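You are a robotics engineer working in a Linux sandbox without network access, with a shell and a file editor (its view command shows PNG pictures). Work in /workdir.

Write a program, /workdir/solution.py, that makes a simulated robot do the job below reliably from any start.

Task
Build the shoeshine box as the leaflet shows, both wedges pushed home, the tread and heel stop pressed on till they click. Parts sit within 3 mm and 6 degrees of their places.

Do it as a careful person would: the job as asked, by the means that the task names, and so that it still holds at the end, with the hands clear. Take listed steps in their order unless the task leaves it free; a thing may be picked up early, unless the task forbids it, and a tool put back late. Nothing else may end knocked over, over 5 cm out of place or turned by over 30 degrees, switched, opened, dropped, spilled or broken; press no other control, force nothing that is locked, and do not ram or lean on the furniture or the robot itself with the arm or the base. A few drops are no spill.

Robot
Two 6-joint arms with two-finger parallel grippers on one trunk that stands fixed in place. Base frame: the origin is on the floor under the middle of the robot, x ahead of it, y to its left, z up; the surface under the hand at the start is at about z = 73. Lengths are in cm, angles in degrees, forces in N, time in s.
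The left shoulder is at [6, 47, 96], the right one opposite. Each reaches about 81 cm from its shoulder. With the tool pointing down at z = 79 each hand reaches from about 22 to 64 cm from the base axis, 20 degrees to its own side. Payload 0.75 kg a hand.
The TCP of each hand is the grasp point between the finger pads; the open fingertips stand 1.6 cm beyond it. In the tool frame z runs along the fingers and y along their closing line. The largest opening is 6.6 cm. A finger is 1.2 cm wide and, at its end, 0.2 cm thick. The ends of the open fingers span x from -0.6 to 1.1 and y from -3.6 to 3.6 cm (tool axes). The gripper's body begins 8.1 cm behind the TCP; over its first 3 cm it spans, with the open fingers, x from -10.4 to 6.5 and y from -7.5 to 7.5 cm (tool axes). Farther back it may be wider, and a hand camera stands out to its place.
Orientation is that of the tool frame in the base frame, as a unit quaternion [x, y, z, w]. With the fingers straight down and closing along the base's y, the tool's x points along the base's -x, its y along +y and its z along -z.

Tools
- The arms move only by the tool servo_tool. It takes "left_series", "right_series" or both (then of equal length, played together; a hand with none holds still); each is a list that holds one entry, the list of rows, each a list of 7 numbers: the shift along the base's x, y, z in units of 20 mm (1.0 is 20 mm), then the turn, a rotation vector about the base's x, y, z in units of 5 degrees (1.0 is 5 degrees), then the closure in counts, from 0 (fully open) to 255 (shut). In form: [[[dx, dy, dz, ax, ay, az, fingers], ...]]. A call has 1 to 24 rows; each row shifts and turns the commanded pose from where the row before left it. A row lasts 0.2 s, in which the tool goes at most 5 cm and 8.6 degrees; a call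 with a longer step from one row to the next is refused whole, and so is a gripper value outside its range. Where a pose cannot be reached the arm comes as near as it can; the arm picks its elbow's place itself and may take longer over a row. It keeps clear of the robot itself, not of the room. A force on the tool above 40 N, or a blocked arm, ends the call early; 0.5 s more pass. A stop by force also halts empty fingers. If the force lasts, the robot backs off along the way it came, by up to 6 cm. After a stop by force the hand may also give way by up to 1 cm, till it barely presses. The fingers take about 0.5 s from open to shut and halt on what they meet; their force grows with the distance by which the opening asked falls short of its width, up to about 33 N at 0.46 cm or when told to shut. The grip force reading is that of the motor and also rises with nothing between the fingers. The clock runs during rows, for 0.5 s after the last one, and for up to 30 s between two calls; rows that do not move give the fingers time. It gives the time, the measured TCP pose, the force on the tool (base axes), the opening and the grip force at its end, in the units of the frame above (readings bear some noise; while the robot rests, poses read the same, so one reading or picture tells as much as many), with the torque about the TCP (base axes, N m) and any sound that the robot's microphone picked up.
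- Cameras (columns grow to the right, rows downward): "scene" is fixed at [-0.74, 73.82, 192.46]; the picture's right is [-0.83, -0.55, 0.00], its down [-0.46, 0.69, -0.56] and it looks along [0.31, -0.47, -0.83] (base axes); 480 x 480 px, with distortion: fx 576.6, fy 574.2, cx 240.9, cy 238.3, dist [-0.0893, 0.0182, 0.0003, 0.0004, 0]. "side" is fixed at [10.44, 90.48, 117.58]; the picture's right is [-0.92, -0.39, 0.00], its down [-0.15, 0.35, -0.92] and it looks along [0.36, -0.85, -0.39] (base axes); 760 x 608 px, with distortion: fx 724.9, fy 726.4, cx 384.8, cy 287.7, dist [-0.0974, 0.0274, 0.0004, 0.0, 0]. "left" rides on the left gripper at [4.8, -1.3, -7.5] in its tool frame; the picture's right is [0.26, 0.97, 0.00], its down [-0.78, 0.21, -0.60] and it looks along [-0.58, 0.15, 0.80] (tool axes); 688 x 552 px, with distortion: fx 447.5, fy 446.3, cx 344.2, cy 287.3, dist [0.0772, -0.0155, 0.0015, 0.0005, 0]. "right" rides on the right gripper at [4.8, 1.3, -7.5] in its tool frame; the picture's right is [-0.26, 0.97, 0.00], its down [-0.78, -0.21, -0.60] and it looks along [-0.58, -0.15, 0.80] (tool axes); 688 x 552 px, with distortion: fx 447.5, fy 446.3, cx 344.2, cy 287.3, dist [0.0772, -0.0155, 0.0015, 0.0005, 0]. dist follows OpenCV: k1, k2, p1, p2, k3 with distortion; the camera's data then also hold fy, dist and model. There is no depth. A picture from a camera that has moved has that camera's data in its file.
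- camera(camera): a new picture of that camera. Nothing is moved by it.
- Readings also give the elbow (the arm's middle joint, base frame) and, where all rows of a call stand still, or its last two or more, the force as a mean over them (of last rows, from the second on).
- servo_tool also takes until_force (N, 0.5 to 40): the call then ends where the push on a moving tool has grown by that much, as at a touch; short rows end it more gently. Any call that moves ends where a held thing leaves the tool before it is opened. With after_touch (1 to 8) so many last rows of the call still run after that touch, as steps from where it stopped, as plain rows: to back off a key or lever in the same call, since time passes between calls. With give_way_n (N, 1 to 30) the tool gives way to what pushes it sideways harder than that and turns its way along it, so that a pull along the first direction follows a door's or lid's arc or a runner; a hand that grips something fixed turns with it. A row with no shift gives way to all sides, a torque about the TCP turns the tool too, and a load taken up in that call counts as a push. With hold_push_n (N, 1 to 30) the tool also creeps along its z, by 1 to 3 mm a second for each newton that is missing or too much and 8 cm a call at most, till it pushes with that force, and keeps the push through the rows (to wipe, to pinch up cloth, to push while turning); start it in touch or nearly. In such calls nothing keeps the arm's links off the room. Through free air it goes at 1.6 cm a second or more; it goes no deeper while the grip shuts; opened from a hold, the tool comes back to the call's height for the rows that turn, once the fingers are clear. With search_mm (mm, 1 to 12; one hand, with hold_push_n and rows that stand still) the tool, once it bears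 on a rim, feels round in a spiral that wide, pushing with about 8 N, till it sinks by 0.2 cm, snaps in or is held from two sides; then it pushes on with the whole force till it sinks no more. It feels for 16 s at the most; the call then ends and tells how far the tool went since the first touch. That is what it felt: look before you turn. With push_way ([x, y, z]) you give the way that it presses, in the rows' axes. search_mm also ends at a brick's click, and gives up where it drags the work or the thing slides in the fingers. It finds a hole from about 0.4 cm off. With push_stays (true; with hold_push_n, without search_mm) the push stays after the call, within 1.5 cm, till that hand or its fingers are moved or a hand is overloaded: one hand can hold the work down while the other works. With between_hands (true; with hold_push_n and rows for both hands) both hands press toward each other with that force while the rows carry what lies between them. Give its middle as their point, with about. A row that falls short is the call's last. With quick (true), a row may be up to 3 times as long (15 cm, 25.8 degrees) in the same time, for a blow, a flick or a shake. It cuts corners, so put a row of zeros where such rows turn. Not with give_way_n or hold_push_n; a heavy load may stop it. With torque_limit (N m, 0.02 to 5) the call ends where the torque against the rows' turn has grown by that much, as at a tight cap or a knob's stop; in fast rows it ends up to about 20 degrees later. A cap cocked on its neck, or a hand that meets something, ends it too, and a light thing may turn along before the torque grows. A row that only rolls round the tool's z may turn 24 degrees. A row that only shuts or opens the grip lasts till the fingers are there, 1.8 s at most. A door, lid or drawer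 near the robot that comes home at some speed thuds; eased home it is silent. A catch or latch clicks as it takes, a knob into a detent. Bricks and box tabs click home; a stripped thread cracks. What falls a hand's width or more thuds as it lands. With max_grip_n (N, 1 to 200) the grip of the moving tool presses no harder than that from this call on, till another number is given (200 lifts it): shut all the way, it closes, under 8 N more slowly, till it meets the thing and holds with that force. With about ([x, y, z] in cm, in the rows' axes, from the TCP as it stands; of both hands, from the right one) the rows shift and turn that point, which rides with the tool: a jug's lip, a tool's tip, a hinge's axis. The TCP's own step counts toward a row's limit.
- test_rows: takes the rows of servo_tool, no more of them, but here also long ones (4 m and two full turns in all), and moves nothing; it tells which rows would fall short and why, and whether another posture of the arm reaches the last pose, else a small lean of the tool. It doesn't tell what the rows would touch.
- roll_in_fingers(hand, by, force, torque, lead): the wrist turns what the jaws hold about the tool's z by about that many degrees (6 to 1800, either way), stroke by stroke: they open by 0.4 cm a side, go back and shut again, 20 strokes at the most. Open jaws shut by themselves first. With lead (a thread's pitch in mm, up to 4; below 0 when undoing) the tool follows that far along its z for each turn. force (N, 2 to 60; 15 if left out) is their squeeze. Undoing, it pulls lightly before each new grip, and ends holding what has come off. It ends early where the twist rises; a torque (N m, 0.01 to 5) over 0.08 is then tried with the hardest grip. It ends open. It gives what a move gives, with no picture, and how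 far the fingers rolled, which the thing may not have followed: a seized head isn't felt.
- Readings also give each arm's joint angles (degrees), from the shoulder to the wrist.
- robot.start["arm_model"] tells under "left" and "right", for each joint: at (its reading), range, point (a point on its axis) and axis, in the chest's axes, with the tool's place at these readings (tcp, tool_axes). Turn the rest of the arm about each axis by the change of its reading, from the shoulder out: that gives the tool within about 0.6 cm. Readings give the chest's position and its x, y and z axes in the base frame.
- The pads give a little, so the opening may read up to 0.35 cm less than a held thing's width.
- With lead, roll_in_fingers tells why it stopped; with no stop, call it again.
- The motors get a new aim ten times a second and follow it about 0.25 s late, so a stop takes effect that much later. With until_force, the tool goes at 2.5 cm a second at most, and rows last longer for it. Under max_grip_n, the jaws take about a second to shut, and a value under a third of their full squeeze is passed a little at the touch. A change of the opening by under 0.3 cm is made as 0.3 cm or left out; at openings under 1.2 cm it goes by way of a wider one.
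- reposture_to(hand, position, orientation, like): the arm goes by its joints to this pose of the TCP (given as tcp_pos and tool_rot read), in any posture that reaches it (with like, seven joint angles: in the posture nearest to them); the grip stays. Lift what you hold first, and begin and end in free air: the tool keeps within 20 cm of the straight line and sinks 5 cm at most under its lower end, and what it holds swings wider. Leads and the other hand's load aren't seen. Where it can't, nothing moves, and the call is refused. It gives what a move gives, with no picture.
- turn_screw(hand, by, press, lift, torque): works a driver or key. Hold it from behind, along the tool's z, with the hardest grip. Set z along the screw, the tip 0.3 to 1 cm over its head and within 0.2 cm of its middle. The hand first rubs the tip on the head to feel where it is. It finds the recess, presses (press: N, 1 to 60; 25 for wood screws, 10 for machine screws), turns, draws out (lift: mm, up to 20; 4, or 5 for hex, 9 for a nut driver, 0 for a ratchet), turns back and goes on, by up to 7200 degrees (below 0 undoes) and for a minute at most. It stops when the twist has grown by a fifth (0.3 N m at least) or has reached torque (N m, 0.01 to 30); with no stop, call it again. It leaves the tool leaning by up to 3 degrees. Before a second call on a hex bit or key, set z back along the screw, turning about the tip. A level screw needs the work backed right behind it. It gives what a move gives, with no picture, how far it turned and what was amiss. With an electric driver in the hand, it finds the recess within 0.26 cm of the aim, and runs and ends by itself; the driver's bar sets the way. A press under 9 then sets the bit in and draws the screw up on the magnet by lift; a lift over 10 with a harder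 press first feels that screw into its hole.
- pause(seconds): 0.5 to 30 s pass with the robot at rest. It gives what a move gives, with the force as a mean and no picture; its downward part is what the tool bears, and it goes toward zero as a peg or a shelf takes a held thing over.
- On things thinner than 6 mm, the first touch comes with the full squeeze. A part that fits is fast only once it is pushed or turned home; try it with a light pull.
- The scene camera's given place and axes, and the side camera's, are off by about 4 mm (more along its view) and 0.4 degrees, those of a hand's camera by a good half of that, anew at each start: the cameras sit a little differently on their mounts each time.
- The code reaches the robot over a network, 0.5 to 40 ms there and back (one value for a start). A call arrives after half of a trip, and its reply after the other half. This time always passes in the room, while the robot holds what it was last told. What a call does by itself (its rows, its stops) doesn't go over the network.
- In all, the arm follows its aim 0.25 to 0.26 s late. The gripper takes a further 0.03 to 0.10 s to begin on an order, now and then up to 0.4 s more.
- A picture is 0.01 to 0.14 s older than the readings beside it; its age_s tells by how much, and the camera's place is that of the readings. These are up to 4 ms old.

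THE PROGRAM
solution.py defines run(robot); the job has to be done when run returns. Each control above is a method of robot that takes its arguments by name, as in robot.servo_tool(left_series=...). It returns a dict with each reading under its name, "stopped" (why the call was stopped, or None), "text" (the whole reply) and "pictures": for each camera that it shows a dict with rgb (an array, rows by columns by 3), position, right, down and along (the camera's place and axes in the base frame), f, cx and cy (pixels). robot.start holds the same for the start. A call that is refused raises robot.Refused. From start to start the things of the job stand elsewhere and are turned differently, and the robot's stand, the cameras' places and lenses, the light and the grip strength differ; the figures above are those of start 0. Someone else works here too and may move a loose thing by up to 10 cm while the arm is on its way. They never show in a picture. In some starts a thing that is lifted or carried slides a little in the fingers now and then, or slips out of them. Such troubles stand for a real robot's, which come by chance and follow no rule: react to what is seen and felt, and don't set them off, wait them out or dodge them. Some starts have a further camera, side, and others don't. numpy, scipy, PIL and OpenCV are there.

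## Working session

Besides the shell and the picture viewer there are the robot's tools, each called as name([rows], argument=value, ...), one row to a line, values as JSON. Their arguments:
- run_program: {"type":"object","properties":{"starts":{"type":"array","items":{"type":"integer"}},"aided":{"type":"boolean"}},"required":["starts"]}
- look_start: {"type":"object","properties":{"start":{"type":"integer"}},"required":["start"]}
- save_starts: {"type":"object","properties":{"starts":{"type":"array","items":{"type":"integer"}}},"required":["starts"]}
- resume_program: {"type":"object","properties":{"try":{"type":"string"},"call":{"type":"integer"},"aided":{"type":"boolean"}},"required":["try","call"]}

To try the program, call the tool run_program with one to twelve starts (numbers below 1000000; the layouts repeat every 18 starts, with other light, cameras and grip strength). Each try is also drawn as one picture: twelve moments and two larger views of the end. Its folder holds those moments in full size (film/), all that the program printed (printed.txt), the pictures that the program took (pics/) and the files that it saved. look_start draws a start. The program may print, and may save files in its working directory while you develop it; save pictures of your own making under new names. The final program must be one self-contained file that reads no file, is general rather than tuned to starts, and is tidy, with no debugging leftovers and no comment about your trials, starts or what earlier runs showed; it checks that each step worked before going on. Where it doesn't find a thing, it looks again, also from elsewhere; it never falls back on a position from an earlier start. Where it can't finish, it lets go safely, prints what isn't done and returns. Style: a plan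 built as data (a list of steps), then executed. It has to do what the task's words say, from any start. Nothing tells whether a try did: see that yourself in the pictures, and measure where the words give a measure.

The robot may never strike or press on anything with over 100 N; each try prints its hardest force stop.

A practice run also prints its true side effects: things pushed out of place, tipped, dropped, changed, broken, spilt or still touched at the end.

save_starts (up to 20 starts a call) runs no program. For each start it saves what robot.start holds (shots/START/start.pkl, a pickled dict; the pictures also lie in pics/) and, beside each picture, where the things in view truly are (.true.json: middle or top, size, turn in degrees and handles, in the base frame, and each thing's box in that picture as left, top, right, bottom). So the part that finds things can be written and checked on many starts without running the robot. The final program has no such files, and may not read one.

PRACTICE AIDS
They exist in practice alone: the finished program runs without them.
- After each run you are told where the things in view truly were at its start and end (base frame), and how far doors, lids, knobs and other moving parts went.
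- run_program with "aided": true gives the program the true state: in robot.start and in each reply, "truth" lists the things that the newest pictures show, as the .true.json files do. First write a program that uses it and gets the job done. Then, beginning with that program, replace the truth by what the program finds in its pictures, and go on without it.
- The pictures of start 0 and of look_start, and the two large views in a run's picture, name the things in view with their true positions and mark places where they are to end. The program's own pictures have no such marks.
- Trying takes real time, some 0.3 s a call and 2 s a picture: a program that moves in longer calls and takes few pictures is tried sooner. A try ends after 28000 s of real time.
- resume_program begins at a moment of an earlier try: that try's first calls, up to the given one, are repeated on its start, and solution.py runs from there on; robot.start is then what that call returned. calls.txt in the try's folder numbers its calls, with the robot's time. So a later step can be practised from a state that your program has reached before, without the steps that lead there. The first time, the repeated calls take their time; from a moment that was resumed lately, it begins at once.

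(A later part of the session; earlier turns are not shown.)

View /tmp/a.png

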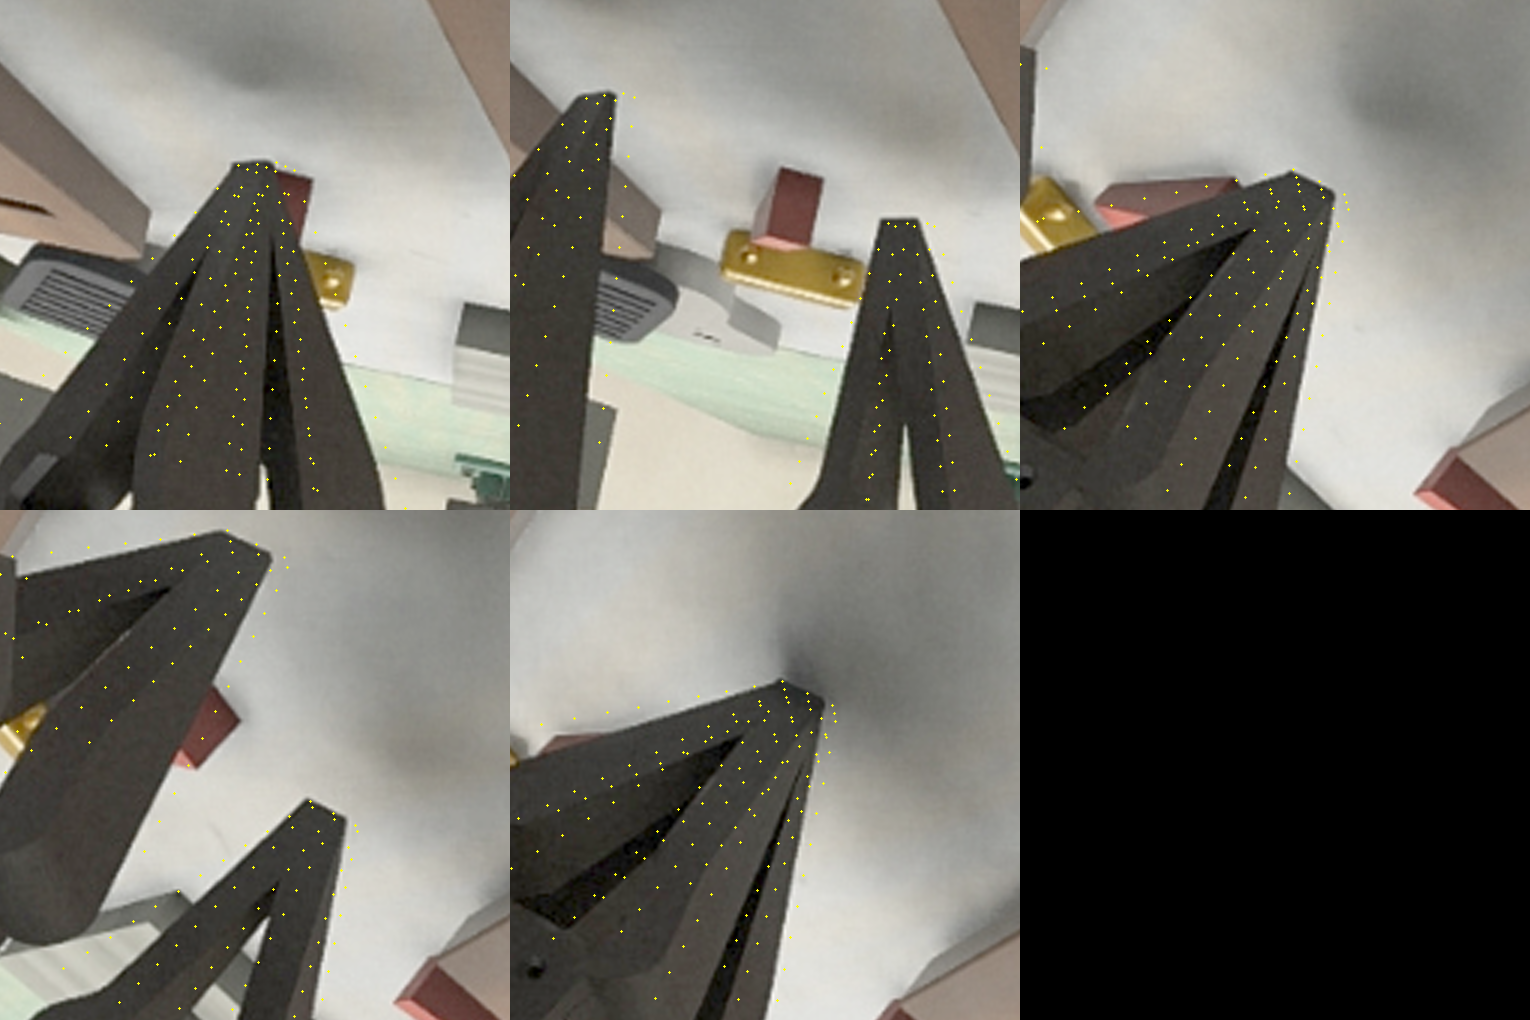

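```bash
cd /workdir; wc -l src/*.py dev/*.py; cat src/00_geometry.py src/10_parts.py
```

```text
  156 src/00_geometry.py
  170 src/10_parts.py
   69 src/15_body.py
  323 src/20_vision.py
  144 src/30_motion.py
  224 src/40_planning.py
  156 src/50_workshop.py
  162 src/60_assembly.py
    4 dev/build.py
   36 dev/hooks.py
  101 dev/kin.py
   65 dev/lab.py
   16 dev/logw.py
   39 dev/sfm.py
   20 dev/sheet.py
   19 dev/views.py
 1704 total
"""Builds the shoeshine box of the leaflet with two arms and their hand cameras.

Lengths are in cm and angles in degrees, poses are 4 x 4 matrices in the base frame.
"""
import copy
import itertools
from dataclasses import dataclass, field

import cv2
import numpy as np
from scipy.optimize import least_squares
from scipy.spatial import ConvexHull, cKDTree
from scipy.spatial.transform import Rotation

# ---------------------------------------------------------------- geometry

X, Y, Z = np.eye(3)
TABLE = 73.0


class Trouble(Exception):
    """A step did not come out as it should."""


def unit(v):
    v = np.asarray(v, float)
    return v / np.maximum(np.linalg.norm(v, axis=-1, keepdims=True), 1e-12)


def turn(axis, angle):
    """Rotation matrices about one axis, for any array of angles."""
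    a = np.radians(np.asarray(angle, float))[..., None, None]
    k = np.cross(np.eye(3), axis)
    return np.eye(3) + np.sin(a) * k + (1 - np.cos(a)) * (k @ k)


def spin(vector):
    return turn(unit(vector), np.linalg.norm(vector))


def spin_of(rotation):
    return Rotation.from_matrix(rotation).as_rotvec(degrees=True)


def frame(rotation=np.eye(3), place=(0, 0, 0)):
    rotation, place = np.asarray(rotation, float), np.asarray(place, float)
    pose = np.zeros(np.broadcast_shapes(rotation.shape[:-2], place.shape[:-1]) + (4, 4))
    pose[..., :3, :3], pose[..., :3, 3], pose[..., 3, 3] = rotation, place, 1
    return pose


def at(x=0.0, y=0.0, z=0.0, yaw=0.0):
    return frame(turn(Z, yaw), np.stack(np.broadcast_arrays(x, y, z), -1))


def inverse(pose):
    back = np.swapaxes(pose[..., :3, :3], -1, -2)
    return frame(back, -(back @ pose[..., :3, 3:])[..., 0])


def carry(pose, points):
    return np.asarray(points, float) @ np.swapaxes(pose[..., :3, :3], -1, -2) + (
        pose[:3, 3] if pose.ndim == 2 else pose[..., None, :3, 3])


def shifted(pose, shift):
    return frame(place=shift) @ pose


def nudged(pose, twist):
    """The pose after a shift (first three) and a turn about its own origin (last three), in base axes."""
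    return frame(spin(twist[3:]) @ pose[:3, :3], pose[:3, 3] + twist[:3])


def twist_to(start, end):
    return np.r_[end[:3, 3] - start[:3, 3], spin_of(end[:3, :3] @ start[:3, :3].T)]


def apart(start, end):
    twist = twist_to(start, end)
    return np.linalg.norm(twist[:3]), np.linalg.norm(twist[3:])


def between(start, end, step=1.0, angle=3.0):
    """Poses along the straight way from start (left out) to end."""
    twist, (far, turned) = twist_to(start, end), apart(start, end)
    count = int(max(far / step, turned / angle)) + 1
    return np.array([nudged(start, twist * k / count) for k in range(1, count + 1)])


def heading(pose):
    return np.degrees(np.arctan2(pose[1, 0], pose[0, 0]))


def wrapped(angle, period=360):
    return (angle + period / 2) % period - period / 2


# ---------------------------------------------------------------- kinematics

SIDES = {"left": -1, "right": 1}
UPPER_ARM, FOREARM, HAND, CRANK = 30.585, 30.0, 19.972, 11.228
JOINT_LOW = np.array([-170, -100, 16, -170, -100, -170])
JOINT_HIGH = np.array([170, 66, 160, 170, 121, 170])
FLANGE = turn(Y, 90)


def shoulder(side):
    return np.array([6.0, -47.0 * SIDES[side], 96.0])


def chain(side, q):
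    """Tool pose, and a point on and the direction of each joint's axis."""
    s, q = SIDES[side], np.asarray(q, float)
    waist = turn(Z, s * q[..., 0])
    elbow = shoulder(side) + (waist @ turn(Y, q[..., 1] + CRANK))[..., 2] * UPPER_ARM
    fore = waist @ turn(Y, q[..., 1] + q[..., 2] - 90)
    wrist = elbow + fore[..., 0] * FOREARM
    bent = fore @ turn(X, s * q[..., 3]) @ turn(Y, q[..., 4])
    tool = frame(bent @ turn(X, s * q[..., 5]) @ FLANGE, wrist + bent[..., 0] * HAND)
    base = np.broadcast_to(shoulder(side), elbow.shape)
    axes = [s * waist[..., 2], waist[..., 1], waist[..., 1], s * fore[..., 0], bent[..., 1], s * bent[..., 0]]
    return tool, np.stack([base, base, elbow, wrist, wrist, wrist], -2), np.stack(axes, -2)


def forward(side, q):
    return chain(side, q)[0]


def solve(side, tool):
    """Joint angles for tool poses, elbow up and wrist bent down; NaN where the arm is too short."""
    s = SIDES[side]
    wrist = tool[..., :3, 3] - HAND * tool[..., :3, 2] - shoulder(side)
    cosine = ((wrist ** 2).sum(-1) - UPPER_ARM ** 2 - FOREARM ** 2) / (2 * UPPER_ARM * FOREARM)
    bend = np.arccos(np.where(np.abs(cosine) <= 1, cosine, np.nan))
    lean = (np.arctan2(np.hypot(wrist[..., 0], wrist[..., 1]), wrist[..., 2])
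            - np.arctan2(FOREARM * np.sin(bend), UPPER_ARM + FOREARM * cosine))
    swing = np.arctan2(wrist[..., 1], wrist[..., 0])
    fore = turn(Z, np.degrees(swing)) @ turn(Y, np.degrees(lean + bend) - 90)
    m = np.swapaxes(fore, -1, -2) @ tool[..., :3, :3] @ FLANGE.T
    angles = [s * swing, lean, bend, s * np.arctan2(m[..., 1, 0], -m[..., 2, 0]),
              np.arccos(np.clip(m[..., 0, 0], -1, 1)), s * np.arctan2(m[..., 0, 1], m[..., 0, 2])]
    return np.degrees(np.stack(angles, -1)) + [0, -CRANK, CRANK, 0, 0, 0]


def joint_twists(side, q, point):
    """How a point that rides with the tool shifts and turns for one degree of each joint (6 x 6)."""
    _, pivots, axes = chain(side, q)
    return np.vstack([np.radians(np.cross(axes, point - pivots)).T, axes.T])


def camera_mount(side):
    s = SIDES[side]
    along = unit([-0.58, -0.155 * s, 0.80])
    right = unit(np.cross([-0.78, -0.21 * s, -0.60], along))
    return frame(np.c_[right, np.cross(along, right), along], [4.8, 1.3 * s, -7.5])


# ---------------------------------------------------------------- the kit

UPRIGHT = frame(turn(X, 90))
GRAIN, HALO = 0.1, 4.0


class Prism:
    """Outlines (the first with the solid inside, the others holes) drawn out along z, with an optional round edge."""

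    def __init__(self, loops, low, high, pose=frame(), radius=0.0, spacing=0.35):
        loops = [np.asarray(loop, float) for loop in loops]
        turning = [cv2.contourArea(loop.astype(np.float32), True) > 0 for loop in loops]
        self.loops = [loop if (k == 0) == turning[k] else loop[::-1] for k, loop in enumerate(loops)]
        self.low, self.high, self.pose, self.radius, self.spacing = low, high, pose, radius, spacing
        self.starts = np.vstack(self.loops)
        self.ends = np.vstack([np.roll(loop, -1, 0) for loop in self.loops])
        self.box = np.array([np.r_[loops[0].min(0), low], np.r_[loops[0].max(0), high]])
        self.corner = self.box[0, :2] - HALO
        solid = np.zeros(((np.ptp(self.box, axis=0)[1::-1] + 2 * HALO) / GRAIN).astype(int), np.uint8)
        cv2.fillPoly(solid, [np.round((loop - self.corner) / GRAIN * 16).astype(np.int32) for loop in loops], 1, shift=4)
        outside, inside = (cv2.distanceTransform(m, cv2.DIST_L2, 5) for m in (1 - solid, solid))
        self.field = (outside - np.maximum(inside - 1, 0)) * GRAIN

    def edges(self):
        """Rows of point, direction, the two faces' normals, length, radius, and whether the edge is sharp."""
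        rows = []

        def add(start, end, first, second, sharp):
            length = np.linalg.norm(end - start)
            count = max(1, round(length / self.spacing))
            rows.extend(np.r_[start + (end - start) * (k + 0.5) / count, unit(end - start), first, second,
                              length / count, self.radius, sharp and not self.radius] for k in range(count))

        for loop in self.loops:
            steps = np.roll(loop, -1, 0) - loop
            normals = unit(np.c_[steps[:, 1], -steps[:, 0], np.zeros(len(loop))])
            for point, step, normal, before in zip(loop, steps, normals, np.roll(normals, 1, 0)):
                add(np.r_[point, self.high], np.r_[point + step, self.high], normal, Z, True)
                add(np.r_[point, self.low], np.r_[point + step, self.low], normal, -Z, True)
                add(np.r_[point, self.low], np.r_[point, self.high], normal, before, normal @ before < 0.8)
        rows = np.array(rows)
        rows[:, :12] = (rows[:, :12].reshape(-1, 3) @ self.pose[:3, :3].T).reshape(-1, 12)
        rows[:, :3] += self.pose[:3, 3]
        return rows

    def distance(self, points):
        """Signed distance of points given in the frame of the part."""
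        p = carry(inverse(self.pose), points)
        cell = np.round((p[:, :2] - self.corner) / GRAIN).astype(int)
        kept = np.clip(cell, 0, np.array(self.field.shape[::-1]) - 1)
        flat = self.field[kept[:, 1], kept[:, 0]] + np.abs(cell - kept).max(1) * GRAIN
        tall = np.maximum(self.low - p[:, 2], p[:, 2] - self.high)
        outside = np.hypot(np.maximum(flat, 0), np.maximum(tall, 0))
        return outside + np.minimum(np.maximum(flat, tall), 0) - self.radius

    def hides(self, eye, points):
        """Which of the points the prism hides from the eye, all in the frame of the part."""
        back = inverse(self.pose)
        eye = carry(back, eye)
        rays = carry(back, points) - eye + 1e-9
        walls = np.sort((self.box[None] - eye) / rays[:, None], 1)
        enter, leave = np.maximum(walls[:, 0].max(1), 0), np.minimum(walls[:, 1].min(1), 1)
        hidden = enter < leave
        ray = rays[hidden, :2]
        a, b = self.starts - eye[:2], self.ends - eye[:2]
        side_a, side_b = (ray[:, :1] * c[:, 1] - ray[:, 1:] * c[:, 0] for c in (a, b))
        crossing = (side_a > 0) != (side_b > 0)
        where = (a[:, 0] * b[:, 1] - a[:, 1] * b[:, 0]) / np.where(crossing, side_b - side_a, 1)
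        before = (crossing & (where < enter[hidden, None] + 1e-9)).sum(1)
        within = (crossing & (where < leave[hidden, None])).sum(1) - before
        hidden[hidden] = (before % 2 == 1) | (within > 0)
        return hidden


def oblong(length, width, x=0.0, y=0.0):
    return np.array([(1, -1), (1, 1), (-1, 1), (-1, -1)]) * (length / 2, width / 2) + (x, y)


def disc(diameter, x=0.0, y=0.0, sides=16):
    a = np.arange(sides) * 2 * np.pi / sides
    return np.c_[np.cos(a), np.sin(a)] * diameter / (1 + np.cos(np.pi / sides)) + (x, y)


def mirrored(half, axis=0):
    half = np.array(half, float)
    return np.vstack([half, half[::-1] * ((-1, 1), (1, -1))[axis]])


def notch(x, width, mouth, depth, lead=0.15):
    """A notch in an outline that runs toward +x along its lower edge, or toward -x along its upper edge."""
    s = np.sign(depth)
    w, c = s * width / 2, s * lead
    return [(x - w - c, mouth), (x - w, mouth + c), (x - w, mouth + depth),
            (x + w, mouth + depth), (x + w, mouth + c), (x + w + c, mouth)]


def board(half, thickness, holes=()):
    return [Prism([mirrored(half), *holes], -thickness / 2, thickness / 2, UPRIGHT)]


def peg(diameter, low, high, x=0.0):
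    return Prism([disc(diameter - 0.2, x)], low + 0.1, high - 0.1, radius=0.1, spacing=0.15)


class Kind:
    """A sort of thing: its shape as it sits in the box, its colour, and the turns that leave it the same."""

    def __init__(self, name, prisms, colour=None, turns=(0, 180), count=1):
        self.name, self.prisms, self.colour, self.count = name, prisms, colour, count
        self.twins = [at(yaw=a) for a in turns]
        self.edges = np.vstack([prism.edges() for prism in prisms])
        points = self.edges[:, :3] + unit(self.edges[:, 6:9] + self.edges[:, 9:12]) * self.edges[:, 13:14]
        self.skin = points[np.unique(np.round(points / 0.6), axis=0, return_index=True)[1]]
        self.hull = points[ConvexHull(points).vertices]
        self.middle, self.half = (points.min(0) + points.max(0)) / 2, np.ptp(points, axis=0) / 2
        self.reach = np.linalg.norm(points - self.middle, axis=1).max()

    def distance(self, points):
        return np.min([prism.distance(points) for prism in self.prisms], 0)


SOLE = [(-9.2, 0.95), (-8.9, 1.55), (-8.5, 2.0), (-8, 2.3), (-7, 2.53), (-6, 2.6), (-5, 2.6), (-4, 2.53), (-3, 2.35),
        (-2, 2.1), (-1, 2.0), (0, 2.05), (1, 2.2), (2, 2.45), (3, 2.7), (4, 2.85), (5, 2.9), (6, 2.8), (7, 2.5),
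        (8, 1.95), (9.2, 0.9)]
TREAD_END = [(1.9, -2.2), (2.5, -2.04), (2.94, -1.6), (3.1, -1.0), (3.1, 1.0), (2.94, 1.6), (2.5, 2.04), (1.9, 2.2)]

FLOOR = Kind("floor", [Prism([oblong(28, 16), oblong(1.32, 7.15, 11.5), oblong(1.32, 7.15, -11.5)], 0, 1.7)], "brown")
END = Kind("end board", board(
    [(3.35, -1.2), (3.5, -1.05), (3.5, 0), (8, 0), (8, 6.85), *notch(6.2, 1.0, 6.85, -3.5, 0.2), (4.75, 6.85),
     (2.75, 13.4), (1.5, 13.4), (1.5, 17.4), (1.2, 17.7)], 1.2, [oblong(1.1, 1.3, 0, 15.4)]), "tan", count=2)
SIDE = Kind("side board", board(
    [*notch(11.5, 1.32, 0, 3.5), (14, 0), (14, 7), *notch(3.8, 1.0, 7, -3.5)], 0.9), "red", count=2)
DIVIDER = Kind("divider", board([*notch(6.2, 1.0, 0, 3.5), (8, 0), (8, 7)], 0.9), "tan", count=2)
BRIDGE = Kind("bridge", [Prism(
    [mirrored([(15.7, -2.75), (16.5, -1.95), (16.5, 1.95), (15.7, 2.75)]), oblong(1.4, 3.15, 11.5),
     oblong(1.4, 3.15, -11.5), disc(1.32, 5), disc(1.32, -5)], 0, 1.4)], "brown")
WEDGE = Kind("wedge", [Prism(
    [[(-2.8, 0), (2.8, 0), (2.8, 0.6), (2.65, 0.77), (-2.8, 1.55)]], -0.5, 0.5, UPRIGHT, spacing=0.15)],
    "red", (0,), 2)
PILLAR = Kind("pillar", [
    peg(1.2, -1.0, 4.6), Prism([disc(2.4, sides=24)], 0.5, 3.1, spacing=0.2),
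    Prism([disc(3.0, sides=32)], 0, 0.5), Prism([disc(3.0, sides=32)], 3.1, 3.6)], "tan", range(0, 360, 15), 2)
FOOTREST = Kind("footrest", [Prism(
    [mirrored(SOLE, 1), disc(1.27, 5), disc(1.27, -5), disc(0.55, 2.8), disc(0.55, 7.2),
     disc(0.55, -7.6, 1.3), disc(0.55, -7.6, -1.3)], 0, 1.2)], "grey", (0,))
TREAD = Kind("tread", [Prism([mirrored(TREAD_END)], 0, 0.7, spacing=0.2),
                       peg(0.5, -0.8, 0.2, 2.2), peg(0.5, -0.8, 0.2, -2.2)], "black")
HEEL = Kind("heel stop", [Prism([oblong(3.6, 1.0)], 0.2, 1.2, radius=0.2, spacing=0.15),
                          peg(0.5, -0.8, 0.2, 1.3), peg(0.5, -0.8, 0.2, -1.3)], "brass")
RACK = Kind("rack", [Prism([oblong(16, 31)], 0, 3.2)])
TRAY = Kind("fittings board", [Prism([oblong(20, 17), disc(1.32, -5.7, 5.2), disc(1.32, 2.3, 5.2)], 0, 1.4),
                               Prism([oblong(3, 3, -4.2, -4.5)], 1.4, 2.4), Prism([oblong(2.2, 2.2, 6, -4.5)], 1.4, 2.4)],
            turns=(0,))
PLATFORM = Kind("platform", [Prism([oblong(14, 120, 11.2)], 78.3, 83.3, spacing=20)])


@dataclass(eq=False)
class Thing:
    kind: Kind
    pose: np.ndarray
    seat: np.ndarray = field(default=None, repr=False)

    @property
    def middle(self):
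        return carry(self.pose, self.kind.middle)

    def distance(self, points):
        return self.kind.distance(carry(inverse(self.pose), points))
```

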